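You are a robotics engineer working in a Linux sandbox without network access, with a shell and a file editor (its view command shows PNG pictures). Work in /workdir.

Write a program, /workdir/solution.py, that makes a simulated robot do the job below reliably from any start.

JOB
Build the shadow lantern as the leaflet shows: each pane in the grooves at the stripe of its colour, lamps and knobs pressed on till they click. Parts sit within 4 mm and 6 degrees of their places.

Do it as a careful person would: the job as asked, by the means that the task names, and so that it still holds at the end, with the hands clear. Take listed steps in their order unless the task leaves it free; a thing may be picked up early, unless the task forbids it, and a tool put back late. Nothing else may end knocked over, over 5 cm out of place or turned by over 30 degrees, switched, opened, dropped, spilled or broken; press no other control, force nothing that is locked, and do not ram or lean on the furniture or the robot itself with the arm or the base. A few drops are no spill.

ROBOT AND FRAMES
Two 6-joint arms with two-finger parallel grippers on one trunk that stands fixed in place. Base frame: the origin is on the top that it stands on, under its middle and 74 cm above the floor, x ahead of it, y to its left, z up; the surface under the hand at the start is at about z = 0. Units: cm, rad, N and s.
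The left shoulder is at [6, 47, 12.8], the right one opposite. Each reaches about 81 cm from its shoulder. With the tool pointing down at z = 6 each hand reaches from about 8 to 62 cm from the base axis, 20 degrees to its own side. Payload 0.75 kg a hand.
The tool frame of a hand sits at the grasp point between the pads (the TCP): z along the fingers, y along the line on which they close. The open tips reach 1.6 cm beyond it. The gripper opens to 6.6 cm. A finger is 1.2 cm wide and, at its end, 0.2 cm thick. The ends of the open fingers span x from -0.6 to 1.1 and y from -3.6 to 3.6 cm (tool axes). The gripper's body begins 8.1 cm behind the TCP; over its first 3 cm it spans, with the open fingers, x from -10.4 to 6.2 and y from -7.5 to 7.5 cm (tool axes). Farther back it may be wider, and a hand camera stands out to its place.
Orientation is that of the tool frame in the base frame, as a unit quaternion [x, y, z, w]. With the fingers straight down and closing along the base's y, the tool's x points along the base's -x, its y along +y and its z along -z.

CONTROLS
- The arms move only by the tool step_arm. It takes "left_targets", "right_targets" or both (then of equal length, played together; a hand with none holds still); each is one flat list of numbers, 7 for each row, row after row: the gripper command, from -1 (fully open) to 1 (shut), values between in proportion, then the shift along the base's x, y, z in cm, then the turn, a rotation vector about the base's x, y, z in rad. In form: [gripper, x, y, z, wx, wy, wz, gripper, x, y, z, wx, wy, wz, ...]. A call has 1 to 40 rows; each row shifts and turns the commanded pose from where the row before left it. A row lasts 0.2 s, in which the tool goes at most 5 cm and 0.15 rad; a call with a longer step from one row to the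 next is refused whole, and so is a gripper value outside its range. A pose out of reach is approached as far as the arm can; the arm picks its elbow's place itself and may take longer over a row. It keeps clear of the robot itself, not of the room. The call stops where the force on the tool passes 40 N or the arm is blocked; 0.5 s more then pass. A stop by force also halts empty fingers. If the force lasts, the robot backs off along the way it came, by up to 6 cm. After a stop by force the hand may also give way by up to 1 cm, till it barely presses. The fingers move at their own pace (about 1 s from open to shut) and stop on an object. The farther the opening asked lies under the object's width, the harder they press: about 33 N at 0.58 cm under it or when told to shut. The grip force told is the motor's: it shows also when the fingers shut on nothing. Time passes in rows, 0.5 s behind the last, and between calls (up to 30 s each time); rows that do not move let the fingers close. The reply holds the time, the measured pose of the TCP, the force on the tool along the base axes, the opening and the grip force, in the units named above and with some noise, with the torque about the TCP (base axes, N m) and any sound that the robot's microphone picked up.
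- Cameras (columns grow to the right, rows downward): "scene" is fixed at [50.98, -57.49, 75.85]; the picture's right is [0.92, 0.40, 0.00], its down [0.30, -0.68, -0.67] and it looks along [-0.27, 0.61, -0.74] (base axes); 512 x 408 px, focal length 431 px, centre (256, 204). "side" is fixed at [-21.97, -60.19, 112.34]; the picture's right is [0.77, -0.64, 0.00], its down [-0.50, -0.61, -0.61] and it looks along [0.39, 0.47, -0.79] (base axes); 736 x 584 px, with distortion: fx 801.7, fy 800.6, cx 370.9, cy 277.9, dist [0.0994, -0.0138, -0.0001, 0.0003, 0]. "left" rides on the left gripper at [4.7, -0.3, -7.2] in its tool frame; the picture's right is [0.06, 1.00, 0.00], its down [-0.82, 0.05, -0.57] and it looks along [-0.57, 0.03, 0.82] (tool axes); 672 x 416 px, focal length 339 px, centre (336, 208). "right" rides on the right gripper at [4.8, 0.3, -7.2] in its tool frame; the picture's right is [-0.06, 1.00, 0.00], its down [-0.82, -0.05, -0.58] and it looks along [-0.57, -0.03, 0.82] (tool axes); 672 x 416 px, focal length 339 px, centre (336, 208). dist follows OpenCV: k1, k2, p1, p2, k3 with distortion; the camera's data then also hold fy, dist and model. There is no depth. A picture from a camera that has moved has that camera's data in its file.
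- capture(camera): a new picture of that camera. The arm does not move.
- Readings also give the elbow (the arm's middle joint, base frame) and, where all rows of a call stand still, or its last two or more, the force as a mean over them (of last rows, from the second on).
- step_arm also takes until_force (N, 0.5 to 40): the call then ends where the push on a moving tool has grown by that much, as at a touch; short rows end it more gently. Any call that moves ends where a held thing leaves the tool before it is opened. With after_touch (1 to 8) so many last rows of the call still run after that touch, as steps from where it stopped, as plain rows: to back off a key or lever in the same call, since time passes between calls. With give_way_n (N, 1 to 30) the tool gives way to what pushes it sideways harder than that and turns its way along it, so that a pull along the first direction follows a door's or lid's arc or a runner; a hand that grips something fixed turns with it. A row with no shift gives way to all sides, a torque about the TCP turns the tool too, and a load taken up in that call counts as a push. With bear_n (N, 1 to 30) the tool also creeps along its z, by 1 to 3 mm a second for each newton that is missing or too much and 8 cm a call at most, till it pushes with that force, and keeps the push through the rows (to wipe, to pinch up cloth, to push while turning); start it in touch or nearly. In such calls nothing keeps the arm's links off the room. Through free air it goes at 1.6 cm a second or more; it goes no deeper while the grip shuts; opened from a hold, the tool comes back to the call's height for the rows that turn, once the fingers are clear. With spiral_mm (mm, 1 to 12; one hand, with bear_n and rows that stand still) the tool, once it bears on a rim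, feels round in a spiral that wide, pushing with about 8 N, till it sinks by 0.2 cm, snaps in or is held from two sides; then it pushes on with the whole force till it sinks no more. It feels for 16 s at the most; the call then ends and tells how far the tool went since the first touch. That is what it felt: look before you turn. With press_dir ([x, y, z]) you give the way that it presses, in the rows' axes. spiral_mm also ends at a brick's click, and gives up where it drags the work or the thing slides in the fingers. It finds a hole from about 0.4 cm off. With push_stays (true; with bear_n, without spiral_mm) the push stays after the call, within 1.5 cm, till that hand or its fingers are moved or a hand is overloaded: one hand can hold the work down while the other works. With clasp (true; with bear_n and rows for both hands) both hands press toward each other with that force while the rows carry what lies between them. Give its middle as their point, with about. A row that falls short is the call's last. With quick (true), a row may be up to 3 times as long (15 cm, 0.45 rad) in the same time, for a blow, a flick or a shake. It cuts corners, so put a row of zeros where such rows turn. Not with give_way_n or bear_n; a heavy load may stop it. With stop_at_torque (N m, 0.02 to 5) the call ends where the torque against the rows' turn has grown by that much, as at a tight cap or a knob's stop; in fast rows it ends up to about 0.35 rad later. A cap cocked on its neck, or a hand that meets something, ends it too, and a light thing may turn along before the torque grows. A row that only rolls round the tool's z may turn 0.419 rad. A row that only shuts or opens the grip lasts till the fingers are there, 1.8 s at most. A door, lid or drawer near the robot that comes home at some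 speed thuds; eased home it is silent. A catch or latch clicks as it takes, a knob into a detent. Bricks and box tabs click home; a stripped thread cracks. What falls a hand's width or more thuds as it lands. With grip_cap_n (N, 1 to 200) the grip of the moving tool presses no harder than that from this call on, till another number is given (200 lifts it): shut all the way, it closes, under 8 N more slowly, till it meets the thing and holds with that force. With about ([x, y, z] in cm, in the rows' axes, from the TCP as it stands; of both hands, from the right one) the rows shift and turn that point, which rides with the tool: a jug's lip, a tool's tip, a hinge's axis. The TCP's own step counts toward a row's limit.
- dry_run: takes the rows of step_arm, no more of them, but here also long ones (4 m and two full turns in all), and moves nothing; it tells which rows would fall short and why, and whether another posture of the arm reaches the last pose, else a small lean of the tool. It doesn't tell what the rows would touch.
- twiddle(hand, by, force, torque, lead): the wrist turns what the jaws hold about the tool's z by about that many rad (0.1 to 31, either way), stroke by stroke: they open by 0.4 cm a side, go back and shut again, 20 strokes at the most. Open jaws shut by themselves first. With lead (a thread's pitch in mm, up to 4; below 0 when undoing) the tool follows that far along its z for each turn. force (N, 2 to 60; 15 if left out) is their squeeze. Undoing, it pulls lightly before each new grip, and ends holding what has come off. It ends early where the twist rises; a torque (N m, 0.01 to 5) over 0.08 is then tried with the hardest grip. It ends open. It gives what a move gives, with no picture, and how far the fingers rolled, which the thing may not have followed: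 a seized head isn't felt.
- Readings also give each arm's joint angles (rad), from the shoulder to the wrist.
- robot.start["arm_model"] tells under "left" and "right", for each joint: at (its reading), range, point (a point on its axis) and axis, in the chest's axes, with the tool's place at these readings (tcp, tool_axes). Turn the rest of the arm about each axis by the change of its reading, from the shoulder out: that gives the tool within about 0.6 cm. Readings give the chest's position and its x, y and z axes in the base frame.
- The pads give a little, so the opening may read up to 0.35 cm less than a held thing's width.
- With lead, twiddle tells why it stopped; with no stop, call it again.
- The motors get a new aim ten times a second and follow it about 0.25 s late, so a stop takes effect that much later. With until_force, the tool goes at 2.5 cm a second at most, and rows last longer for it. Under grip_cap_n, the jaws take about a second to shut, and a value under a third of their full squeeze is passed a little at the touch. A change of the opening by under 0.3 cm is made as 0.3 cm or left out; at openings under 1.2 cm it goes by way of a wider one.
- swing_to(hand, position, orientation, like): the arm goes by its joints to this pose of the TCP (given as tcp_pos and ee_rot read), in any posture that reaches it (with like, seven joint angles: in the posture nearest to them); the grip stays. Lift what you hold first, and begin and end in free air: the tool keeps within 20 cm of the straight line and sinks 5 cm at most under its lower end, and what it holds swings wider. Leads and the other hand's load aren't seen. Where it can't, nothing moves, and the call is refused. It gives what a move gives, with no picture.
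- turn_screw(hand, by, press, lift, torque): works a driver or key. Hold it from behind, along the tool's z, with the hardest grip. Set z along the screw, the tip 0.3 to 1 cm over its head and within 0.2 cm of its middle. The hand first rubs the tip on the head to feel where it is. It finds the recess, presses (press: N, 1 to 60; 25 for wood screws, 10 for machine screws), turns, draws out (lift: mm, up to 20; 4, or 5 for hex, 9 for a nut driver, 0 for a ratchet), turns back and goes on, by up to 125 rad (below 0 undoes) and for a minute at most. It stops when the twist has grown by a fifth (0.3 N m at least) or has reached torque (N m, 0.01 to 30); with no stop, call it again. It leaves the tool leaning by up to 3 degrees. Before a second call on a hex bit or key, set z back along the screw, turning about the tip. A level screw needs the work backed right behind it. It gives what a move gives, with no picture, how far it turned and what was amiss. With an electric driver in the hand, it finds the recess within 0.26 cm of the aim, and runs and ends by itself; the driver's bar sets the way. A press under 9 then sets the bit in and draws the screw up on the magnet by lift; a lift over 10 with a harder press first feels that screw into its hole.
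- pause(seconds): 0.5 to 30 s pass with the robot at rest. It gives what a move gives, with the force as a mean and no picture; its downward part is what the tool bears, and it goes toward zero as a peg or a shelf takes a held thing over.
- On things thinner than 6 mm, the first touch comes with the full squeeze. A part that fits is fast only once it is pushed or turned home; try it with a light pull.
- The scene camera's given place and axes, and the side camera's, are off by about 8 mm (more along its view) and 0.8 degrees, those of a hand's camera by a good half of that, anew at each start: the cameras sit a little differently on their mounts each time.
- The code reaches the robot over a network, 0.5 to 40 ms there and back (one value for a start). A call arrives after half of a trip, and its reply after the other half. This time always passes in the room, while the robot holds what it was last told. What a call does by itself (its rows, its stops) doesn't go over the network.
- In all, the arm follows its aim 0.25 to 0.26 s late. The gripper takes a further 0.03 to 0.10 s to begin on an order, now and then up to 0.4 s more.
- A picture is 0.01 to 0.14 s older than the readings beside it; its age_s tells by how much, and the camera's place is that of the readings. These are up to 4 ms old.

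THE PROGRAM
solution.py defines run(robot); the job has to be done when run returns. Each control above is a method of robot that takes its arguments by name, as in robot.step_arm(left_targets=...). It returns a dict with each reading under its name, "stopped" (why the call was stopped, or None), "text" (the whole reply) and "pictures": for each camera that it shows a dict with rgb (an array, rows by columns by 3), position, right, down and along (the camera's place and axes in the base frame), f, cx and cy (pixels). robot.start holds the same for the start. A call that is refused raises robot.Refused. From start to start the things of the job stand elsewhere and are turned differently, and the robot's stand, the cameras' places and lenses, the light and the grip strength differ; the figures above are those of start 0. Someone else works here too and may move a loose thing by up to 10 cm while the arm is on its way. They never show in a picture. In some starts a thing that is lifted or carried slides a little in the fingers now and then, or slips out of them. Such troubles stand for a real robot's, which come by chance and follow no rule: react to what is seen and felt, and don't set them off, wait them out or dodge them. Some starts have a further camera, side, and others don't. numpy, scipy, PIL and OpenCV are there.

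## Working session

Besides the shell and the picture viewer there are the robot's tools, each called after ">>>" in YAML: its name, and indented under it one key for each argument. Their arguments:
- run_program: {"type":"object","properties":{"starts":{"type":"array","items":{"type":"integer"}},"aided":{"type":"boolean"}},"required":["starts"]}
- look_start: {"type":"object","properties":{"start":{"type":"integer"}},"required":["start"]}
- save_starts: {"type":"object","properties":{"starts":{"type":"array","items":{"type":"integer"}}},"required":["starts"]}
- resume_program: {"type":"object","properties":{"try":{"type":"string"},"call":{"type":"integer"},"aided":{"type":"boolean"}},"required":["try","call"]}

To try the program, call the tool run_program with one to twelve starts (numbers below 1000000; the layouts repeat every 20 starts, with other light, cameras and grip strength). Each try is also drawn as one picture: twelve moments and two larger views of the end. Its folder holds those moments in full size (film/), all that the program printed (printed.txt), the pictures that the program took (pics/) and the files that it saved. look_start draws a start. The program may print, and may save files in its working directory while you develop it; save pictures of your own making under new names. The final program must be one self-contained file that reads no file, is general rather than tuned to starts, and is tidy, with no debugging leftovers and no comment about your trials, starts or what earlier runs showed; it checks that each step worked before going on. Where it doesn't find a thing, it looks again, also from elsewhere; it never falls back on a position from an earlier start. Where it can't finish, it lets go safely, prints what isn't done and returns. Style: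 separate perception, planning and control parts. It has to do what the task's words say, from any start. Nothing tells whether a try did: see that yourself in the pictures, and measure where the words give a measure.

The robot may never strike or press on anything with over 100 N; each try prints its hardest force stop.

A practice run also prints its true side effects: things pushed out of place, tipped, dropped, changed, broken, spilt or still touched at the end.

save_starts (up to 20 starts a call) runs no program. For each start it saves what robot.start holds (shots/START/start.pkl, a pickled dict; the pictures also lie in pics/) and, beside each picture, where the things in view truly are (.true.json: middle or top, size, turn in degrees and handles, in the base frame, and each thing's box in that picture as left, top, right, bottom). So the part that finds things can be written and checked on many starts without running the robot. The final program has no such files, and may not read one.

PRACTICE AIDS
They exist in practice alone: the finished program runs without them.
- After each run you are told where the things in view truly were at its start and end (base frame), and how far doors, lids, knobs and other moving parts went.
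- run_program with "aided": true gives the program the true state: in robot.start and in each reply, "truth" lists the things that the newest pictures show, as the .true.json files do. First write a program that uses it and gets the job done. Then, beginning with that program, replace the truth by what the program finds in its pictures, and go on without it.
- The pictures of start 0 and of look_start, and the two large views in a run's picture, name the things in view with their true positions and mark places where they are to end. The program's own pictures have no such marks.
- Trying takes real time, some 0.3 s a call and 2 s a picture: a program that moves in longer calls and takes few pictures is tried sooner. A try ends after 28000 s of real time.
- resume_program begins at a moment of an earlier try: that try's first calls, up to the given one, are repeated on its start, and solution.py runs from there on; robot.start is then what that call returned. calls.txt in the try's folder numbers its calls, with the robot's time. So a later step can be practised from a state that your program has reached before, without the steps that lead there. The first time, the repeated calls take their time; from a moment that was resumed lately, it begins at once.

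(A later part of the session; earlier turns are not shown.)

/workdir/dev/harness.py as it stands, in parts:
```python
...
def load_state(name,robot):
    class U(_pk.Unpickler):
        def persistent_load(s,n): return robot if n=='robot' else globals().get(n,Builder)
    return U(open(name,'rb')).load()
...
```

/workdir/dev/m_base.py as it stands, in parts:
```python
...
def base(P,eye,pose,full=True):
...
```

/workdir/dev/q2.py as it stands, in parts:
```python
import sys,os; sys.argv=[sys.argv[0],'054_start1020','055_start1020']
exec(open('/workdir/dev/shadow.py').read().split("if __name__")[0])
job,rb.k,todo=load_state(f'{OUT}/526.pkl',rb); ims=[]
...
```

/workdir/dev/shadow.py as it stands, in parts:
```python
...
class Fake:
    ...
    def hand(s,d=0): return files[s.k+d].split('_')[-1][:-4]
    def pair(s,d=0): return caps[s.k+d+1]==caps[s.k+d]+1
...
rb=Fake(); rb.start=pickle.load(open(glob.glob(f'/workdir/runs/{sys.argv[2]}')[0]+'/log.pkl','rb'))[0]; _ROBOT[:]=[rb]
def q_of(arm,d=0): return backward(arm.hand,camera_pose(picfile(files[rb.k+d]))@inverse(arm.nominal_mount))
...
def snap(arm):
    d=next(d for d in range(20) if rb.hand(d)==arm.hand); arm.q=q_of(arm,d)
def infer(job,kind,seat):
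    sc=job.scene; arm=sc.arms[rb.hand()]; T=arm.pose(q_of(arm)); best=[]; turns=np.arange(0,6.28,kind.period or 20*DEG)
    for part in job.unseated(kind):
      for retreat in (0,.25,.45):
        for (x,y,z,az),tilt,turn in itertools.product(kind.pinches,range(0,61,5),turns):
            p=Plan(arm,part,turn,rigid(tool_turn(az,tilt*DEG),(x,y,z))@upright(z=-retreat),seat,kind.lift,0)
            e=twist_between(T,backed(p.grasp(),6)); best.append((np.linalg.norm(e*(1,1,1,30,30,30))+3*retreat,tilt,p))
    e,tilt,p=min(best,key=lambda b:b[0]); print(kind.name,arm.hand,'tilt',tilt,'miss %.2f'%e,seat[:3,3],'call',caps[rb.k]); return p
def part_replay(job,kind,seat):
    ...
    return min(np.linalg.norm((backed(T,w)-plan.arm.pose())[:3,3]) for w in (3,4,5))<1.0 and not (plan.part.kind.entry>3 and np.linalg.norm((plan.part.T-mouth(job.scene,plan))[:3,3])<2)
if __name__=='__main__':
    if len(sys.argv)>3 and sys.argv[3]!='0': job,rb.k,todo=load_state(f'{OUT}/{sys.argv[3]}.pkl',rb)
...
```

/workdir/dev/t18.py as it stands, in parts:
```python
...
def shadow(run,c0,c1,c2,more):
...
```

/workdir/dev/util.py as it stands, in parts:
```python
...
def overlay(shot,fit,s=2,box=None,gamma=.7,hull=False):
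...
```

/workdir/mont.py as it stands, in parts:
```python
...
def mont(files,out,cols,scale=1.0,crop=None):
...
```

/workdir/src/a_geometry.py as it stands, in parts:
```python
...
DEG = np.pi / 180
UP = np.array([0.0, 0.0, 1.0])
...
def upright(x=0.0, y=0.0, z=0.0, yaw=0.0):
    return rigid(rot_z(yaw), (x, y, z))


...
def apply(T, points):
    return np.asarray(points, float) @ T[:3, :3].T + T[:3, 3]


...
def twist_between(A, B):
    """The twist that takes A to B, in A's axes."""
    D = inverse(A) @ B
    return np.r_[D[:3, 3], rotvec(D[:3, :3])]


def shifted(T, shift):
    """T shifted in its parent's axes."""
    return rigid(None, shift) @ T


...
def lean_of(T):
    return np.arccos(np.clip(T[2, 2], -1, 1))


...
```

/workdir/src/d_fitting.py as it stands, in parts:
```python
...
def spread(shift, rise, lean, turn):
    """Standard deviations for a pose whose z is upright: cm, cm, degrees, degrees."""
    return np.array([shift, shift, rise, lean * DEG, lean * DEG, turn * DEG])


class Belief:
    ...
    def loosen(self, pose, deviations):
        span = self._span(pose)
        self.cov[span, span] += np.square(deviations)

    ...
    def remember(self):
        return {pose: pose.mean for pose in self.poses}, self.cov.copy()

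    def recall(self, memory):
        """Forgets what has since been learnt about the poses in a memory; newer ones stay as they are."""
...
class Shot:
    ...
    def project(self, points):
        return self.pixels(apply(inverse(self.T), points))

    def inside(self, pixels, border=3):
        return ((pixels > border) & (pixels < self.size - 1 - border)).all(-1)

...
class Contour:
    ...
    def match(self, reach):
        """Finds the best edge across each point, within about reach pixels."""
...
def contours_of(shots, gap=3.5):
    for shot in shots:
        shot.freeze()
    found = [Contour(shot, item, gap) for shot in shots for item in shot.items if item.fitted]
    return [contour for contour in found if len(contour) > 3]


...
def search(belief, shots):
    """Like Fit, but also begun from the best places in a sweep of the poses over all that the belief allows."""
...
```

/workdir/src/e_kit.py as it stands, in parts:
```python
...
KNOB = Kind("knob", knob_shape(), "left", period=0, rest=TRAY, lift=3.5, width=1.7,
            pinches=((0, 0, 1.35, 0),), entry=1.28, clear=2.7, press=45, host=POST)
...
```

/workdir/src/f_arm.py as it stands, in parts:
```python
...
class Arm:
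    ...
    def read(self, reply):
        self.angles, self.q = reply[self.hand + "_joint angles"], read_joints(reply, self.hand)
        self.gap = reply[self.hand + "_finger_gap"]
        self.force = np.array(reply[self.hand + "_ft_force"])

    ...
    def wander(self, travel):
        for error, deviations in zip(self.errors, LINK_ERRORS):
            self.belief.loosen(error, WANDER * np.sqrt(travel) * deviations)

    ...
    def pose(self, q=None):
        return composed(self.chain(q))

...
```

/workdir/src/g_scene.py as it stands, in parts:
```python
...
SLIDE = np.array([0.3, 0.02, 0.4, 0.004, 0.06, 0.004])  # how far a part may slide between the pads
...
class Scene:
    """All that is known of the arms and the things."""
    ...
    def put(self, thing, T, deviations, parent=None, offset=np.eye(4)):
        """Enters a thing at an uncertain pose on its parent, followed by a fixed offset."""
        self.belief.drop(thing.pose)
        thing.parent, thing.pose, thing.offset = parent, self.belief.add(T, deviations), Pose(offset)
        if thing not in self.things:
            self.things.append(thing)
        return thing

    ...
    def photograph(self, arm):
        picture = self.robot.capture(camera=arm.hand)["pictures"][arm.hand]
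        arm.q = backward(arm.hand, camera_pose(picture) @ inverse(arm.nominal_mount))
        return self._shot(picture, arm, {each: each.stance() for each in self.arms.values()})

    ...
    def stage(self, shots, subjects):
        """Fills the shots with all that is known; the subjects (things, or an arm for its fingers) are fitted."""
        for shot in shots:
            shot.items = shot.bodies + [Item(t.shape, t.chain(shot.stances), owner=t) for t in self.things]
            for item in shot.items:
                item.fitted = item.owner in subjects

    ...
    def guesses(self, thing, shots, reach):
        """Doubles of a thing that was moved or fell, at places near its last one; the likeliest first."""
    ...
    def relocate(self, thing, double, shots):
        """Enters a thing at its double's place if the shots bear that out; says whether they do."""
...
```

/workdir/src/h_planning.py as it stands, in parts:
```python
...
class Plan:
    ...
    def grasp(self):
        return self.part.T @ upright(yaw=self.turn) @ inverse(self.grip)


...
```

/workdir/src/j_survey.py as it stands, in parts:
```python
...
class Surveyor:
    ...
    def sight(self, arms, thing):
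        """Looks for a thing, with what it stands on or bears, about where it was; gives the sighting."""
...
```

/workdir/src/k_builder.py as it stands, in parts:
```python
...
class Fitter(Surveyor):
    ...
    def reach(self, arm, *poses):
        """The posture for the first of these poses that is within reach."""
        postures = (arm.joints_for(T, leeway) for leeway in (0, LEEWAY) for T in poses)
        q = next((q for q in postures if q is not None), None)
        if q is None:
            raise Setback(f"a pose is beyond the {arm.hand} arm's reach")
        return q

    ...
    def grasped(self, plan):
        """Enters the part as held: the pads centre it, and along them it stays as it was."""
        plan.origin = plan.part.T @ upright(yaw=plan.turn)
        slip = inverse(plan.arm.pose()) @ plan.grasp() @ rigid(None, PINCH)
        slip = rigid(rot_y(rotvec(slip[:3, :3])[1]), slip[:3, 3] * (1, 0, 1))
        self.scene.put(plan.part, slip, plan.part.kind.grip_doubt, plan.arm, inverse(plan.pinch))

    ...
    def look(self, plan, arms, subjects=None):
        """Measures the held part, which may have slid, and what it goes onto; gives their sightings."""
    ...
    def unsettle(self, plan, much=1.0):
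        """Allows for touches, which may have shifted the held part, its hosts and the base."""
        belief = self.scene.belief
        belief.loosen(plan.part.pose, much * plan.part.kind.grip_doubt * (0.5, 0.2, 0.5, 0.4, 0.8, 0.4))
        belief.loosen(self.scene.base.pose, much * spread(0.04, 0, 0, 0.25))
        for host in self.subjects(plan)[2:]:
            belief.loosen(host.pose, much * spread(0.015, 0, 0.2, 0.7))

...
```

```bash
cd /workdir; for f in t14 t15 t16 t17 t18; do echo "## $f"; cat dev/$f.py; done | cut -c1-260; ls /tmp/*.pkl | head -30
```

```text
## t14
# sideways spring of the read tool pose at each release, by kind
from util import *
for f in sorted(glob.glob('/workdir/src/*.py')): exec(compile(open(f).read(),f,'exec'),globals())
import collections
out=collections.defaultdict(list)
for f in sorted(glob.glob('/workdir/runs/03[0-7]_*/log.pkl')+glob.glob('/workdir/runs/02[6-9]_*/log.pkl')):
    st,log=pickle.load(open(f,'rb')); steps=[e for e in log if e[1]=='step_arm']
    for k in range(3,len(steps)):
        n,_,kw,r=steps[k]; hand='left' if 'left_targets' in kw else 'right'; rows=kw[hand+'_targets']
        p=steps[k-1][3]; pp=steps[k-2][3]
        if len(rows)==7 and p[hand+'_finger_force']>1 and r[hand+'_finger_gap']>p[hand+'_finger_gap']+0.3:
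            A,B,C=(read_pose(x,hand) for x in (pp,p,r)); z=B[2,3]; g=p[hand+'_finger_gap']
            name='pane' if g<0.6 else 'spindle' if g<1.2 and z>8 else 'lamp' if z<8 and g<1.5 else 'drum/wheel' if g>4 else 'knob' if z>15.6 and g<1.8 else 'post' if g<1.8 else 'frame'
            pt=np.r_[PINCH,1]
            out[name].append(((inverse(A)@B@pt-pt)[1],(inverse(B)@C@pt-pt)[1],r[hand+'_finger_gap'],f.split('/')[-2],n))
for name,v in out.items():
    a=np.array([x[:3] for x in v]); print(name,len(v),'relax |y| mm p50/90/max',(10*np.percentile(abs(a[:,0]),[50,90,100])).round(1),'open',(10*np.percentile(abs(a[:,1]),[50,90,99,100])).round(1),'gap',a[:,2].mean().round(2), max(v,key=lambda x:abs(x[1]))[3:])
## t15
from util import *
import collections
res=collections.defaultdict(list)
for f in sorted(glob.glob('/workdir/runs/03[0-7]_*/out.txt')):
    kind=None; lines=open(f).read().split('\n'); last=''
    for l in lines:
        m=re.match(r'(lamp|spindle|drum|vane wheel|post|red pane|yellow pane|top frame|knob) (left|right) tilt',l)
        if m: kind=m.group(1)
        if 'spot' in l: last=l
        m=re.search(r'confirm \[\s*([\d.]+)\s+([\d.]+)\s*\] \[(.*)\]',l)
        if m:
            al=re.search(r'\[\[.*\]\]',last)
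            res[kind].append((float(m.group(1)),float(m.group(2)),np.linalg.norm([float(x) for x in m.group(3).split()][:3]),f.split('/')[-2],eval(al.group(0)) if al else None))
for k,v in res.items():
    a=np.array([x[:3] for x in v]); print(k,len(v),'share p1/5/50',np.percentile(a[:,0],[0,5,50]).round(2),'points',np.percentile(a[:,1],[0,5,50]),'off',np.percentile(a[:,2],[50,95,100]).round(2),'unconvincing',((a[:,0]<.55)|(a[:,1]<30)).sum())
for x in res['knob']:
    if x[0]<.6 or x[1]<40: print(x[:4],x[4][:1],x[4][14:])
fr=np.array([x[4][14] for x in res['knob'] if x[4] and len(x[4])>14]); print('frame at knob confirm',np.percentile(fr[:,0],[0,1,5,50]),np.percentile(fr[:,1],[0,5,50]))
## t16
from util import *
import collections
res=collections.defaultdict(list)
W={'lamp':1.45,'spindle':1.2,'drum':5.84,'vane wheel':5.62,'post':1.76,'pane':.3,'top frame':2.16,'knob':1.7}
for f in sorted(glob.glob(f'/workdir/runs/{sys.argv[1]}_*/out.txt')):
    t=open(f).read(); print(f.split('/')[-2],[l for l in t.split('\n') if l.startswith(('Setback','Not fin','The lantern','Trace'))])
    for m in re.finditer(r'spring (.*) gap ([\d.]+) \[(.*?)\] \[(.*?)\] \[(.*?)\]',t):
        k=m.group(1).replace('red ','').replace('yellow ',''); v=lambda i:[float(x) for x in m.group(i).split()]
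        res[k].append((float(m.group(2)),*v(3),*v(4),*v(5)))
for k,v in res.items():
    a=np.array(v); margin=(a[:,0]-W[k])/2-abs(a[:,4])
    print(f'{k:10s} n={len(a)} share min {a[:,1].min():.2f} |y| mm p50/90/max',(10*np.percentile(abs(a[:,4]),[50,90,100])).round(1),'|dx|',(10*np.percentile(abs(a[:,6]),[50,100])).round(1),'margin mm lowest',(10*np.sort(margin)[:5]).round(1))
## t17
from util import *
rows=[]
for f in sorted(glob.glob('/workdir/runs/03[0-7]_*/out.txt')+glob.glob('/workdir/runs/04*/out.txt')):
    t=open(f).read()
    for m in re.finditer(r'top frame (left|right) tilt (\d+).*?\n(.*?)(?=== done|!!|\Z)',t,re.S):
        b=m.group(3); g=re.findall(r'gap ([\d.]+) error \[(.*?)\]',b); lk=re.findall(r'grip \[(.*?)\]',b)
        if g and lk:
            v=lambda s:[float(x) for x in s.split()]
            rows.append((f.split('/')[-2],m.group(1)[0],int(m.group(2)),len(g),float(g[-1][0]),v(g[-1][1])[2],*np.array(v(lk[0]))[[0,2,3,4]],*np.array(v(lk[-1]))[[0,2,3,4]]))
a=np.array([r[2:] for r in rows]); print(len(a),'tilt n gap errz | first look x z rx ry | last look x z rx ry')
for p in (0,10,50,90,100): print(p,np.percentile(a,p,axis=0).round(3))
for r in sorted(rows,key=lambda r:-r[7])[:8]: print(r[0],r[1],np.round(r[2:],3))
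## t18
# t18.py KIND runs...: shadow replay of one step with other landmarks; prints the believed offset once the part is truly in
from util import *
import io,contextlib
load_all(globals())
exec(open('/workdir/dev/x_fault.py').read().split('@experiment')[0],globals())
def mark(*a): pass
name=sys.argv[1]; extra_kind={'knob':FRAME,'wheel':DRUM}[name]
def shadow(run,c0,c1,c2,more):
    robot=Replay(run); robot.first=0; _ROBOT[:]=[robot]; robot.n=0
    j1,p1=load_state(f'runs/{run}/s{c1}.pkl',robot); job,_=load_state(f'runs/{run}/s{c0}.pkl',robot); sc=job.scene
    if len(sc.things)!=len(j1.scene.things): return None
    job.__class__=Builder
    part=sc.things[j1.scene.things.index(p1.part)]; arm=sc.arms[p1.arm.hand]
    plan=Plan(arm,part,p1.turn,p1.pinch,p1.seat,p1.lift,p1.cost)
    subjects=job.subjects(plan)+[t for t in sc.on(sc.base) if t.kind is extra_kind and more]
    phase=0; offs=[]; buf=io.StringIO()
    with contextlib.redirect_stdout(buf):
      for k in range(c0,c2):
        n,nm,kw,rep=robot.log[k]
        if nm=='capture':
            if k>=c1: break
            robot.k=k; a=sc.arms[kw['camera']]
            if phase==0: job.sight([a],part)
            elif phase==1: job.sight([a],sc.base); phase=2
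            else:
                if phase==2: sc.belief.loosen(part.pose,.5*part.kind.grip_doubt); sc.belief.loosen(sc.base.pose,spread(0.05,0,0,0.3)); phase=3
                job.look(plan,[a],subjects)
        else:
            rows=kw.get(arm.hand+'_targets')
            if phase==3 and rows and len(rows)==7: break
            for a in sc.arms.values(): a.read(rep)
            if phase==0 and rows and len(rows)==7 and rows[0]>.99: job.grasped(plan); phase=1
            if k>=c1: offs.append((job.off(plan),arm.force[2]))
    inn=[o for o,f in offs if o[2]<-5 and f<9]
    return (np.mean(inn,0)[:2] if inn else np.full(2,np.nan)),misgiving(sc,plan),offs[0][0][:2] if offs else None,buf.getvalue()
res=[]
for run in sys.argv[2:]:
    t=open(f'runs/{run}/out.txt').read(); ev=[]; kind=None
    for l in t.split('\n'):
        m=re.match(r'(lamp|spindle|drum|vane wheel|post|red pane|yellow pane|top frame|knob) (left|right) tilt',l)
        if m: kind=m.group(1).split()[-1]
        m=re.search(r'== (over|done) call (\d+)',l)
        if m: ev.append((kind,m.group(1),int(m.group(2))))
        if l.startswith('!!'): ev.append((kind,'!!',0))
    for i,(k,w,c) in enumerate(ev):
        if k==name and w=='over' and ev[i-1][1]=='done':
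            c2=next(e[2] for e in ev[i+1:]+[(0,0,c+30)] if e[2])
            try: r=[shadow(run,ev[i-1][2],c,c2,more) for more in (0,1)]
            except Exception as e: print(run,c,'failed',repr(e)); continue
            if r[0] is None: continue
            print(run,c,'old',r[0][0].round(1),'%.3f'%r[0][1],'new',r[1][0].round(1),'%.3f'%r[1][1],'shift',(r[1][2]-r[0][2]).round(1),'jumps',[x[3].count('jump!') for x in r],flush=True)
            if os.environ.get('V'): print(r[1][3])
            res.append([x[0] for x in r])
a=np.array(res); print('rms old,new',np.sqrt(np.nanmean((a**2).sum(2),0)),'max',np.nanmax(np.linalg.norm(a,axis=2),0))
/tmp/ev_a_1.pkl
/tmp/ev_a_2.pkl
/tmp/ev_new_1.pkl
/tmp/ev_new_2.pkl
/tmp/ev_old_1.pkl
/tmp/ev_old_2.pkl
/tmp/ev_tint_1.pkl
/tmp/ev_tint_2.pkl
/tmp/ev_w04_1.pkl
/tmp/ev_w04_2.pkl
/tmp/ev_w08_1.pkl
/tmp/ev_w08_2.pkl
/tmp/ev_w15_1.pkl
/tmp/ev_w15_2.pkl
/tmp/ev_w30_1.pkl
/tmp/ev_w30_2.pkl
/tmp/rp_033_start602.pkl
/tmp/rp_033_start604.pkl
/tmp/rp_033_start606.pkl
/tmp/rp_033_start609.pkl
/tmp/rp_033_start612.pkl
/tmp/rp_033_start615.pkl
/tmp/shapes.pkl
/tmp/t12_7740.pkl
/tmp/t12_7741.pkl
/tmp/t12_7783.pkl
/tmp/t12_7784.pkl
/tmp/t12_res_034_start700.pkl
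/tmp/t12_res_035_start630.pkl
```

```bash
cd /workdir; grep -n -A6 "^LINK_ERRORS" src/f_arm.py; grep -n "^WANDER\|^READING\|^MOUNT" src/f_arm.py; cat > dev/q4.py <<'E'
import sys,os; A=sys.argv[1:]; sys.argv=[sys.argv[0],'054_start1020','055_start1020']
exec(open('/workdir/dev/shadow.py').read().split("if __name__")[0])
job,rb.k,todo=load_state(f'{OUT}/{A[0]}.pkl',rb); sc=job.scene; L,R=sc.arms['left'],sc.arms['right']; ims=[]
while todo[0][0] is not KNOB: part_replay(job,*todo.pop(0))
orig=Scene.study
def study(self,shots,subjects,method=Fit):
    r=orig(self,shots,subjects,method); plan=job.plan
    if plan.part.held and rb.n>=int(A[1]) and len(subjects)<5:
      self.stage(shots,subjects); cs=contours_of(shots)
      for c in cs: c.match(1.5)
      for sh in shots:
        u=sh.project(apply(plan.part.T,0*UP)).astype(int); u=np.clip(u,(60,55),(612,361))
        im=overlay(sh,cs,3,(u[0]-60,u[1]-55,u[0]+60,u[1]+55)).copy(); cv2.putText(im,f'{rb.n} '+sh.arm.hand,(3,14),0,.5,(255,255,255),1); ims.append(im)
    return r
Scene.study=study
kind,seat=todo.pop(0); job.memory=sc.belief.remember(); job.plan=plan=infer(job,kind,seat); part=plan.part
snap(R); L.gap=kind.opening; job.sight([L],part); L.q=job.reach(L,plan.grasp()); L.gap=1.53; job.grasped(plan); L.q=job.reach(L,shifted(L.pose(),3.5*UP)); job.sight([R],sc.base)
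T=L.pose(q_of(L))@part.on_parent; plan.seat=min((seat@upright(yaw=t) for t in np.arange(0,6.28,20*DEG)),key=lambda s:np.linalg.norm(twist_between(sc.base.T@s,T)[3:]))
def bring(): sc.belief.loosen(part.pose,.5*kind.grip_doubt); sc.belief.loosen(sc.base.pose,spread(.05,0,0,.3))
def looks(last):
    while rb.n<last:
        print(caps[rb.k],end=''); 
        if rb.pair(): job.unsettle(plan); job.look(plan,job.drives)
        else: job.look(plan,[sc.arms[rb.hand()]])
bring(); looks(598); job.unsettle(plan,2); L.wander(1); looks(621)
def regroup():
    print('regroup'); snap(L); sc.belief.recall(job.memory); L.wander(3); R.wander(3); job.sight([R],sc.base); snap(R); sc.belief.loosen(part.pose,SLIDE); job.look(plan,[L],[part]); job.sight([R],sc.base); bring()
regroup(); looks(643); regroup(); looks(676)
mont(ims,'v/a.png',4)
E
dev/p dev/q4.py 558 625 | cut -c1-220 | tail -22
```

```text
19:LINK_ERRORS = np.array([[0.4, 0.3, 0.12, 0.004, 0.01, 0.02], [0.1, 0.05, 0.05, 0.002, 0.02, 0.002],
20-                        [0.15, 0.05, 0.1, 0.002, 0.025, 0.002], [0.1, 0.05, 0.1, 0.002, 0.003, 0.05],
21-                        [0.03, 0.03, 0.03, 0.002, 0.035, 0.002], [0.03, 0.03, 0.03, 0.002, 0.002, 0.04],
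22-                        [0.1, 0.05, 0.1, 0.004, 0.005, 0.002]])
23-WANDER = 0.15  # the share of these errors that is new after a travel of one radian
24-MOUNT_ERROR = np.array([0.4, 0.4, 0.6, 0.008, 0.008, 0.008])
25-MOUNT_DEPTHS = np.outer(np.linspace(-2.4, 2.4, 7), np.eye(6)[2])
23:WANDER = 0.15  # the share of these errors that is new after a travel of one radian
24:MOUNT_ERROR = np.array([0.4, 0.4, 0.6, 0.008, 0.008, 0.008])
25:MOUNT_DEPTHS = np.outer(np.linspace(-2.4, 2.4, 7), np.eye(6)[2])
26:READING_ERROR = np.array([0.02, 0.02, 0.02, 0.0006, 0.0006, 0.0006])
597      jump -0/14      jump -0/13  look left right [[0.87, 52.0], [0.0, 7.0], [0.79, 102.0]] doubt 0.062 grip [-0.     0.006  0.091  0.001 -0.007 -0.   ] off [-0.   2.9  6.3  7.4  0.3  1.6]
605  look left [[0.99, 33.0], [0.0, 0.0], [0.84, 7.0]] doubt 0.216 grip [-0.007  0.009  0.104  0.001 -0.009 -0.001] off [-0.   1.   5.9  3.3  0.8  0.3]
607  look right [[0.69, 26.0], [0.0, 0.0], [0.87, 54.0]] doubt 0.065 grip [-0.008  0.009  0.107  0.001 -0.006 -0.   ] off [-0.4  2.1  3.6 12.1  3.8 -1.2]
609      jump! 12/9  look right [[0.79, 29.0], [0.0, 0.0], [0.99, 67.0]] doubt 0.094 grip [-0.267  0.012  0.138  0.001  0.008 -0.   ] off [ 0.4  0.   4.7 24.9 10.5 -0. ]
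611      jump! 12/8  look right [[0.94, 18.0], [0.0, 0.0], [0.88, 65.0]] doubt 0.075 grip [ 0.146  0.014 -0.076  0.001 -0.    -0.   ] off [-1.1  4.4  4.6 16.3  8.8 -0.8]
620      jump 4/10      jump 2/12  look left right [[0.77, 52.0], [0.0, 0.0], [0.82, 77.0]] doubt 0.062 grip [ 0.055  0.014 -0.042  0.003 -0.027 -0.001] off [ -0.4  -1.4   9.7 -29.9   0.2  -2.1]
regroup
      jump 0/56      jump -1/56  spot right base [[1.0, 156.0], [0.94, 16.0], [0.0, 0.0], [0.85, 110.0], [0.21, 5.0], [1.0, 8.0], [0.0, 0.0], [0.85, 73.0], [0.0, 0.0], [0.0, 0.0], [0.94, 109.0], [0.87, 71.0], [0.69, 16.0
  look left [[0.94, 34.0]] doubt 0.649 grip [ 0.047  0.011 -0.011  0.001 -0.038 -0.001] off [-157.8  291.3   80.   -20.9   -2.    97.3]
      jump 2/47      jump 1/43  spot right base [[0.97, 115.0], [1.0, 5.0], [0.94, 5.0], [1.0, 62.0], [0.8, 15.0], [0.75, 4.0], [0.0, 0.0], [0.88, 30.0], [0.0, 0.0], [0.0, 0.0], [0.8, 97.0], [0.68, 124.0], [0.56, 9.0], [
633  look left [[0.96, 34.0], [0.0, 0.0], [0.72, 13.0]] doubt 0.237 grip [ 0.035  0.008  0.006  0.002 -0.04  -0.001] off [ -1.2  -0.2  11.7 -12.9   7.   -7.4]
635  look left [[0.99, 34.0], [0.0, 0.0], [0.33, 9.0]] doubt 0.242 grip [ 0.036  0.008  0.006  0.001 -0.04  -0.001] off [ -2.5  -1.7   6.5 -15.4  -0.7  -3.7]
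637      jump 0/9      jump 6/14  look right [[0.63, 27.0], [1.0, 14.0], [0.72, 106.0]] doubt 0.144 grip [ 0.038  0.008  0.001  0.001 -0.041 -0.001] off [ -2.7  -0.8   8.  -18.8  -2.7  -5.8]
640  look right [[0.8, 15.0], [0.0, 0.0], [0.53, 17.0]] doubt 0.140 grip [ 0.039  0.008 -0.002  0.001 -0.042 -0.001] off [ -2.8  -0.4   7.9 -18.4  -1.7  -5.5]
643      jump 3/8  look right [[0.41, 23.0], [1.0, 18.0], [1.0, 114.0]] doubt 0.137 grip [ 0.04   0.008 -0.002  0.001 -0.042 -0.001] off [ -2.8  -0.4   7.9 -18.3  -1.3  -4.9]
regroup
      jump 1/56      jump 0/55  spot right base [[1.0, 155.0], [0.88, 17.0], [0.0, 0.0], [1.0, 109.0], [0.17, 6.0], [1.0, 8.0], [0.0, 0.0], [0.87, 72.0], [0.0, 0.0], [0.0, 0.0], [0.97, 107.0], [0.8, 70.0], [0.75, 16.0], 
  look left [[0.89, 31.0]] doubt 0.649 grip [-0.333  0.01  -0.406  0.001 -0.08  -0.001] off [-154.9  296.7   89.3  -52.5  -27.6  101.2]
      jump 1/46      jump -1/43      jump -1/35  spot right base [[0.97, 117.0], [1.0, 5.0], [1.0, 6.0], [1.0, 62.0], [0.82, 17.0], [0.0, 0.0], [0.0, 0.0], [0.84, 31.0], [0.0, 0.0], [0.0, 0.0], [0.84, 91.0], [0.53, 124.0
672  look left [[0.87, 31.0], [0.0, 0.0], [0.78, 16.0]] doubt 0.227 grip [-0.317  0.011 -0.432  0.    -0.105 -0.   ] off [  0.3  -3.2  16.8 -74.3 -24.1  -5.4]
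674      jump 5/8  look left [[0.9, 30.0], [0.0, 0.0], [0.29, 15.0]] doubt 0.274 grip [-0.309  0.011 -0.446  0.    -0.115 -0.   ] off [ -4.4  -5.4  14.8 -42.1  -1.2  -2.9]
676      jump 1/13  look right [[0.73, 20.0], [0.94, 35.0], [0.7, 73.0]] doubt 0.117 grip [-0.3    0.011 -0.46   0.    -0.118 -0.   ] off [ -5.6  -1.6  19.6 -47.1  -0.8   0.7]
```

View /workdir/v/a.png

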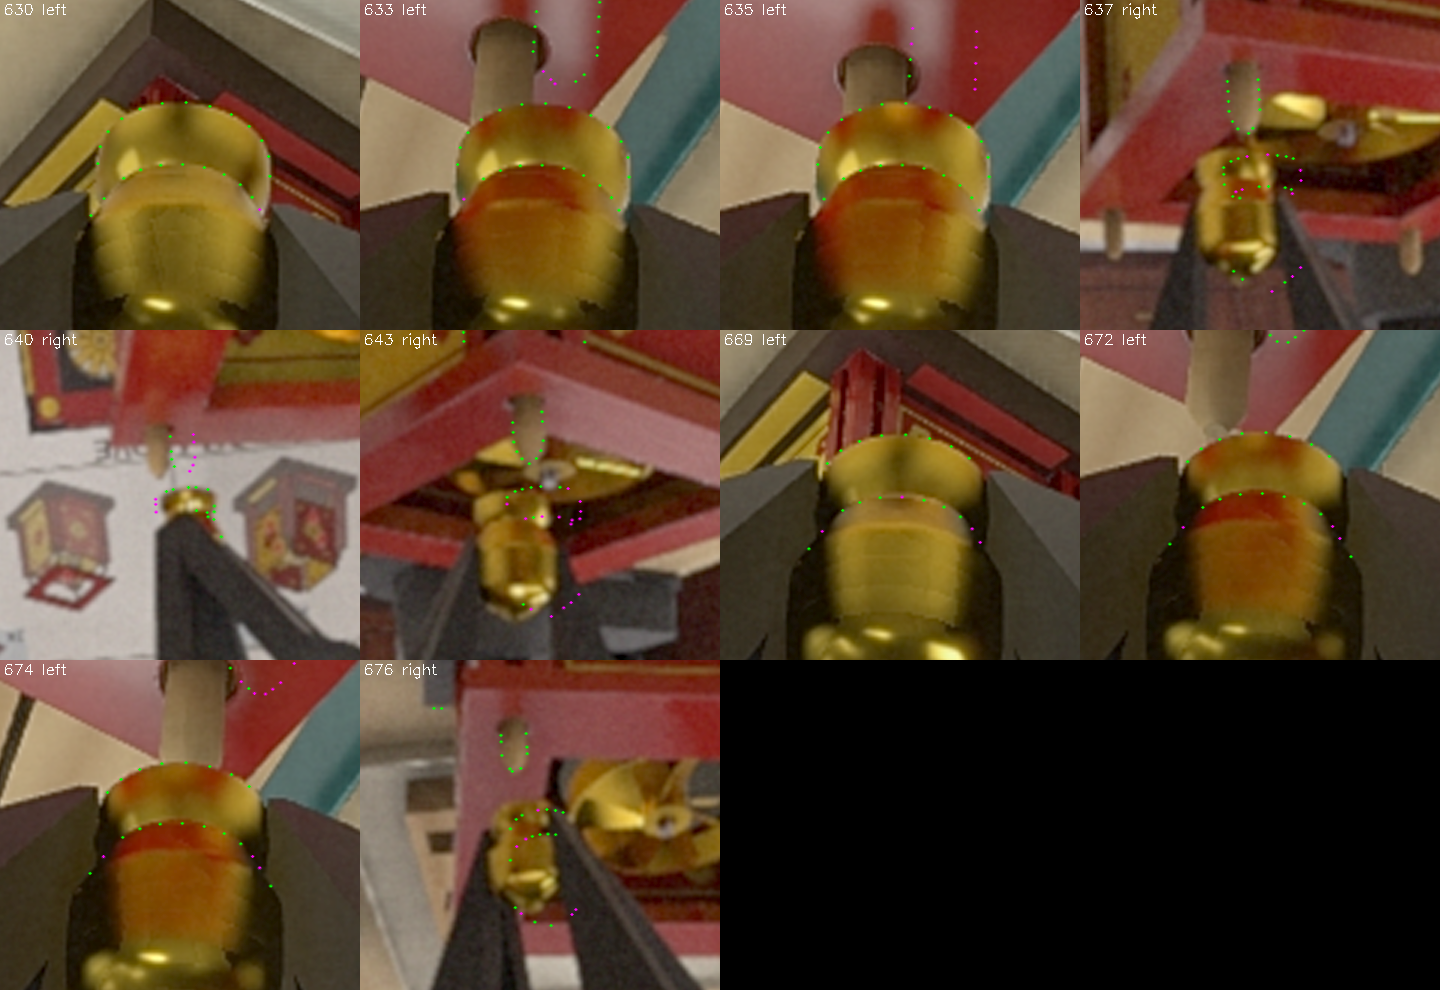

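```bash
cd /workdir; cat > dev/q5.py <<'E'
import sys,os; A=sys.argv[1:]; sys.argv=[sys.argv[0],'054_start1020','055_start1020']
exec(open('/workdir/dev/shadow.py').read().split("if __name__")[0])
job,rb.k,todo=load_state(f'{OUT}/558.pkl',rb); sc=job.scene; L,R=sc.arms['left'],sc.arms['right']; ims=[]
kind,seat=todo.pop(0); job.plan=plan=infer(job,kind,seat); part=plan.part; L.gap=6.6; L.wander(3)
sc.put(part,part.T,spread(0.25,.1,1,3))
def show(shots,thing):
    sc.stage(shots,[thing]); cs=contours_of(shots)
    for c in cs: c.match(1.5)
    for sh in shots:
        u=sh.project(thing.middle).astype(int)
        if not sh.inside(u,0): continue
        u=np.clip(u,(30,28),(642,388)); im=overlay(sh,cs,4,(u[0]-30,u[1]-28,u[0]+30,u[1]+28)).copy(); cv2.putText(im,f'{rb.n} {np.degrees(lean_of(thing.T)):.0f}',(3,14),0,.5,(0,0,255),1); ims.append(im)
def goto(n): rb.k=caps.index(n)
goto(715)
for _ in range(4): print(job.sight([L],part))
shots=[sc.photograph(L) for _ in range(5)]; more=[sc.photograph(L) for _ in range(2)]
sc.surveyed=False
G=sc.guesses(part,shots,12)
for d in G[:3]:
    print(d.middle,np.degrees(lean_of(d.T)).round(),d.T[:3,2])
    if sc.relocate(part,d,shots+more): show(shots+more,part); break
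for n in (909,911,915):
    goto(n); L.gap=6.6 if n<915 else 3.3; k=rb.k; print(job.sight([L],part),part.T[:3,2]); rb.k=k; show([sc.photograph(L)],part)
mont(ims,'v/a.png',5)
E
dev/p dev/q5.py | cut -c1-220 | tail -32
```

```text
knob left tilt 30 miss 0.94 [-4.91  4.91 14.22] call 562
      jump 3/9  spot left knob [[0.49, 30.0]] [24.398 25.968  1.624]
(np.float64(0.4868128230174383), np.float64(30.0))
      jump 1/9  spot left knob [[0.56, 31.0]] [24.614 26.087  1.628]
(np.float64(0.5638591954785008), np.float64(31.0))
      jump 4/8  spot left knob [[0.49, 24.0]] [24.614 26.087  1.628]
(np.float64(0.4901972785592079), np.float64(24.0))
  spot left knob [[0.62, 21.0]] [24.881 26.194  1.632]
(np.float64(0.6190476190476191), np.float64(21.0))
    knob [25.2 26.2] [  0.73 118.  ]
    knob [22.8 21.4] [ 0.94 94.  ]
    knob [25.2 26.8] [  0.65 129.  ]
    knob [22.8 20.5] [ 0.54 97.  ]
[22.945 20.994  1.552] 1.0 [-0.01   0.007  1.   ]
    relocate knob [  0.87 121.  ] [23.089 20.852  1.222] 2
      jump 0/8  spot left knob [[0.11, 19.0]] [23.089 20.852  1.222]
(np.float64(0.10526315789473684), np.float64(19.0)) [-0.026  0.033  0.999]
      jump -0/8  spot left knob [[0.13, 24.0]] [23.089 20.852  1.222]
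(np.float64(0.12530598851541677), np.float64(24.0)) [-0.026  0.033  0.999]
      jump -1/8  spot left knob [[0.2, 25.0]] [23.089 20.852  1.222]
(np.float64(0.2), np.float64(25.0)) [-0.026  0.033  0.999]
```

View /workdir/v/a.png

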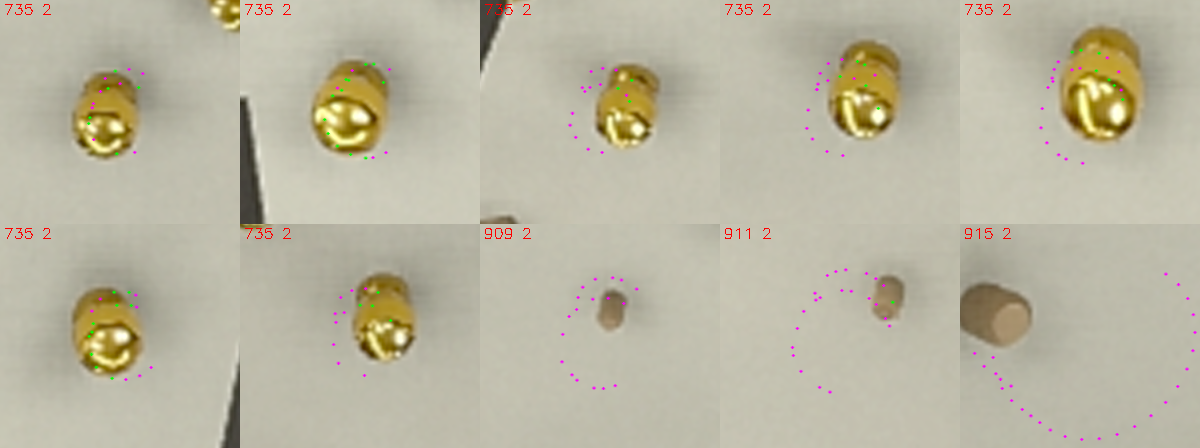

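```bash
cd /workdir; cat > dev/q6.py <<'E'
import glob,re,collections
n=0
for d in sorted(glob.glob('/workdir/runs/0[2-5]*')):
    for f in ('out.txt','printed.txt'):
        try: t=open(d+'/'+f).read()
        except OSError: continue
        if 'lantern is built' not in t and 'Not fin' not in t: continue
        n+=1; k='?'; ev=[]
        for l in t.split('\n'):
            if ' cost ' in l: k=l.split(' left')[0].split(' right')[0]
            if l.startswith('Setback') and re.search('left the|missed|no longer|not where|slid',l): ev.append(k+': '+l[9:60].replace('arm was stopped (stopped in row','row'))
        if ev: print(d[-13:],'FAULT' if 'FAULT' in t else '','ok' if 'lantern is built' in t else 'FAILED',dict(collections.Counter(ev)))
        break
print(n)
E
python3 dev/q6.py | cut -c1-330; cat dev/x_fault.py; grep -n -B2 -A12 "^CONTRASTS\|^GOLD\|GOLD = " src/b_shapes.py | head -40
```

```text
/027_start300  FAILED {'knob: the left row 6 (left ha': 1}
/027_start303  ok {'vane wheel: the right row 4 (right ': 1}
/029_start321  ok {'top frame: the left row 6 (left ha': 1}
/030_start403  FAILED {'vane wheel: the fingers missed the vane wheel.': 3}
/030_start416  FAILED {'knob: the knob is not where it was.': 1, 'knob: the fingers missed the knob.': 1}
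/030_start417  FAILED {'knob: the fingers missed the knob.': 5, 'knob: the knob is not where it was.': 1}
/032_start511  ok {'vane wheel: the vane wheel is no longer seen in the fingers.': 1, 'top frame: the base is not where it was.': 1}
/032_start517  FAILED {'vane wheel: the vane wheel is not where it was.': 5}
/033_start602 FAULT ok {'lamp: the lamp is not where it was.': 1, 'spindle: the spindle is not where it was.': 1, 'yellow pane: the yellow pane is not where it was.': 1}
/033_start604 FAULT FAILED {'lamp: the fingers missed the lamp.': 1, 'drum: the drum is not where it was.': 1, 'top frame: the left row 10 (left h': 1}
/033_start606 FAULT FAILED {'spindle: the spindle is not where it was.': 1, 'post: the base is not where it was.': 1, 'yellow pane: the yellow pane is no longer seen in the fingers.': 5}
/033_start609 FAULT FAILED {'lamp: the lamp is not where it was.': 1, 'red pane: the red pane is not where it was.': 1, 'red pane: the base is not where it was.': 1, 'yellow pane: the base is not where it was.': 1, 'knob: the knob is not where it was.': 1}
/033_start612 FAULT FAILED {'lamp: the lamp is not where it was.': 1, 'red pane: the red pane is not where it was.': 1, 'knob: the fingers missed the knob.': 2, 'knob: the knob is no longer seen in the fingers.': 1, 'knob: the left row 5 (left ha': 1, 'knob: the knob is not where it was.': 2}
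/033_start615 FAULT ok {'lamp: the lamp is not where it was.': 1, 'drum: the drum is not where it was.': 1, 'post: the post is not where it was.': 1, 'knob: the knob is not where it was.': 1, 'knob: the base is not where it was.': 1}
/034_start705  ok {'vane wheel: the vane wheel has slid in the fingers.': 1}
/035_start630 FAULT ok {'lamp: the lamp is not where it was.': 1, 'red pane: the red pane is not where it was.': 1, 'knob: the knob is not where it was.': 1}
/035_start631 FAULT ok {'knob: the knob is not where it was.': 1}
/035_start633 FAULT FAILED {'lamp: the lamp is not where it was.': 1, 'drum: the base is not where it was.': 1, 'vane wheel: the vane wheel is not where it was.': 1}
/035_start635 FAULT ok {'lamp: the lamp is not where it was.': 1, 'drum: the drum is not where it was.': 1, 'knob: the knob is not where it was.': 1, 'knob: the base is not where it was.': 1}
/035_start637 FAULT ok {'lamp: the lamp is not where it was.': 1, 'post: the base is not where it was.': 1, 'knob: the knob is not where it was.': 1}
/035_start639 FAULT ok {'yellow pane: the base is not where it was.': 1, 'top frame: the left row 4 (left ha': 1}
/036_start633 FAULT ok {'lamp: the lamp is not where it was.': 1, 'lamp: the lamp is no longer seen in the fingers.': 1, 'vane wheel: the vane wheel is not where it was.': 1, 'knob: the knob is not where it was.': 1}
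/036_start639 FAULT ok {'lamp: the lamp is not where it was.': 1, 'spindle: the base is not where it was.': 1, 'vane wheel: the vane wheel is not where it was.': 1, 'red pane: the red pane is not where it was.': 1, 'knob: the knob is not where it was.': 1}
/036_start642 FAULT ok {'spindle: the spindle is not where it was.': 1, 'post: the base is not where it was.': 1, 'knob: the knob is not where it was.': 1}
/036_start644 FAULT ok {'lamp: the lamp is not where it was.': 1, 'post: the base is not where it was.': 1, 'knob: the knob is not where it was.': 1}
/036_start646 FAULT ok {'lamp: the lamp is not where it was.': 1, 'spindle: the base is not where it was.': 1, 'yellow pane: the yellow pane is not where it was.': 1}
/037_start650 FAULT ok {'post: the post is not where it was.': 1, 'yellow pane: the yellow pane is not where it was.': 1, 'yellow pane: the base is not where it was.': 1}
/037_start651 FAULT ok {'post: the post is not where it was.': 1, 'yellow pane: the yellow pane is not where it was.': 1}
/037_start652 FAULT FAILED {'post: the post is not where it was.': 1}
/037_start653 FAULT ok {'post: the post is not where it was.': 1, 'red pane: the red pane is not where it was.': 1}
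/043_start924  ok {'?: the left row 7 (left ha': 1}
/043_start927  ok {'?: the left row 7 (left ha': 1}
054_start1020  FAILED {'?: the knob is no longer seen in the fingers.': 1, '?: the knob is not where it was.': 1, '?: the fingers missed the knob.': 5}
054_start1024  ok {'?: the left row 5 (left ha': 1}
055_start1024  ok {'top frame: the left row 7 (left ha': 1}
121
class Faulty(Builder):
    """Shifts the program's own belief about a thing, so that the search for a moved thing gets exercised."""
    faults=None
    def fetch(self, kind, seat):
        sc=self.scene
        if self.faults is None:
            self.rng=np.random.default_rng(int(abs(sc.base.T[0,3])*1e4)); r=self.rng
            self.faults={int(k):'part' for k in (r.choice([0,1]),r.choice([2,3,4]),r.choice([5,7,9,11,13,13]),r.choice([14,15,16,17]))}
            self.faults[int(r.choice([2,3,6,8,10,12,16]))]='base'
        what=self.faults.pop(len(self.seated),None)
        if what:
            part=plan_move(sc,self.unseated(kind),seat).part; thing=sc.base if what=='base' else part.parent or part
            T=thing.pose.T; family=[thing]+sc.on(thing); others=[t for t in sc.things if t not in family]
            area=AREAS['base'] if what=='base' else sc.before_leaflet(AREAS[thing.kind.hand])
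            for _ in range(300):
                d=self.rng.uniform(1.5,10)*heading(self.rng.uniform(0,6.3)); thing.pose.T=thing.pose.mean=shifted(T,d)@upright(yaw=self.rng.uniform(-.3,.3))
                if all(lo+4<v<hi-2 for v,(lo,hi) in zip(thing.middle,area)) and all(f.hull().distance(o.hull(),1)>.8 for o in others for f in family):
                    print('!! FAULT',thing.kind.name,d.round(1),'call',CALLS()); break
            else: thing.pose.T=thing.pose.mean=T
        super().fetch(kind, seat)
@experiment
def run(robot):
    print(_os.getcwd()); Faulty(robot).build()
6-
7-# How the inner side of an edge differs from the outer one: weights on log R, G, B, and on any change at all.
8:ANY, BRIGHT, DARK, RED, YELLOW, WARM, GOLD = range(7)
9:CONTRASTS = np.array([[0, 0, 0, 2], [1.4, 0.9, 0, 0], [-1.4, -0.9, 0, 0], [3, -3, 0, 0], [1, 2, -3, 0],
10-                      [3, 0, -3, 0], [1, 2, -3, 0.7]], np.float32)
11-EDGE_STEP = 0.2
12-
13-
14-class Shape:
15-    """Edges that show in pictures, and convex solids that hide what lies behind them."""
16-
17-    def __init__(self, glossy=False):
18-        self.glossy, self.scale = glossy, np.ones(3)
19-        self.rows, self.cones, self.solids = [], [], []
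20-
21-    def _edge(self, at, along, inward, face_a, face_b, kind, length):
```

```bash
cd /workdir; ls; ls src dev old; wc -l src/* solution.py; cmp solution.py old/final_c.py && echo same
```

```text
dev
mont.py
old
pics
runs
shots
solution.py
src
src_old1
src_old2
src_old3
src_old4
src_old5
src_old6
src_old7
src_old8
src_old9
start0
summ.py
v
zoom.py
dev:
E.pkl
a1.py
a2.py
a4.py
a5.py
a6.py
aim.py
around.py
brief.sh
build.py
c1.pkl
c1.py
c2.py
c3.py
c4.py
c5.py
c6.py
calls.py
cov.py
dr.py
e1.py
e2.py
e3.py
e4.py
ends.py
ent.py
ev.py
evd.py
evs.py
evv.sh
f1.py
final.py
hand.py
harness.py
j1.py
j2.py
jm.py
k1.py
k2.py
k3.py
k4.py
k5.py
k6.py
k7.py
kin.py
lastpics.py
m1.pkl
m1.py
m2.py
m3.py
m4.py
m_base.py
m_finger.py
meas.py
mid.py
p
p1.py
p2.py
p3.py
part.sh
peek.py
pv.py
q1.py
q2.py
q3.py
q4.py
q5.py
q6.py
r1.py
r2.py
rp.py
s2.py
sag.py
sh.py
shadow.py
sum.py
t1.py
t10.py
t11.py
t12.py
t13.py
t14.py
t15.py
t16.py
t17.py
t18.py
t19.py
t2.py
t20.py
t3.py
t4.py
t5.py
t6.py
t7.py
t8.py
t9.py
tailrun.sh
tt.py
util.py
v1.py
v2.py
v3.py
v4.py
v5.py
x_exp.py
x_fault.py
x_first.py
x_hand.py
x_id.py
x_id2.py
x_show.py
x_slot.py
x_survey.py
x_sw.py
xlib.py

old:
final_a.py
final_b.py
final_c.py
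src1

src:
a_geometry.py
b_shapes.py
c_parts.py
d_fitting.py
e_kit.py
f_arm.py
g_scene.py
h_planning.py
i_drive.py
j_survey.py
k_builder.py
l_job.py
   158 src/a_geometry.py
   135 src/b_shapes.py
   140 src/c_parts.py
   394 src/d_fitting.py
   128 src/e_kit.py
   149 src/f_arm.py
   276 src/g_scene.py
   268 src/h_planning.py
   125 src/i_drive.py
   158 src/j_survey.py
   282 src/k_builder.py
   175 src/l_job.py
  2355 solution.py
  4743 total
same
```

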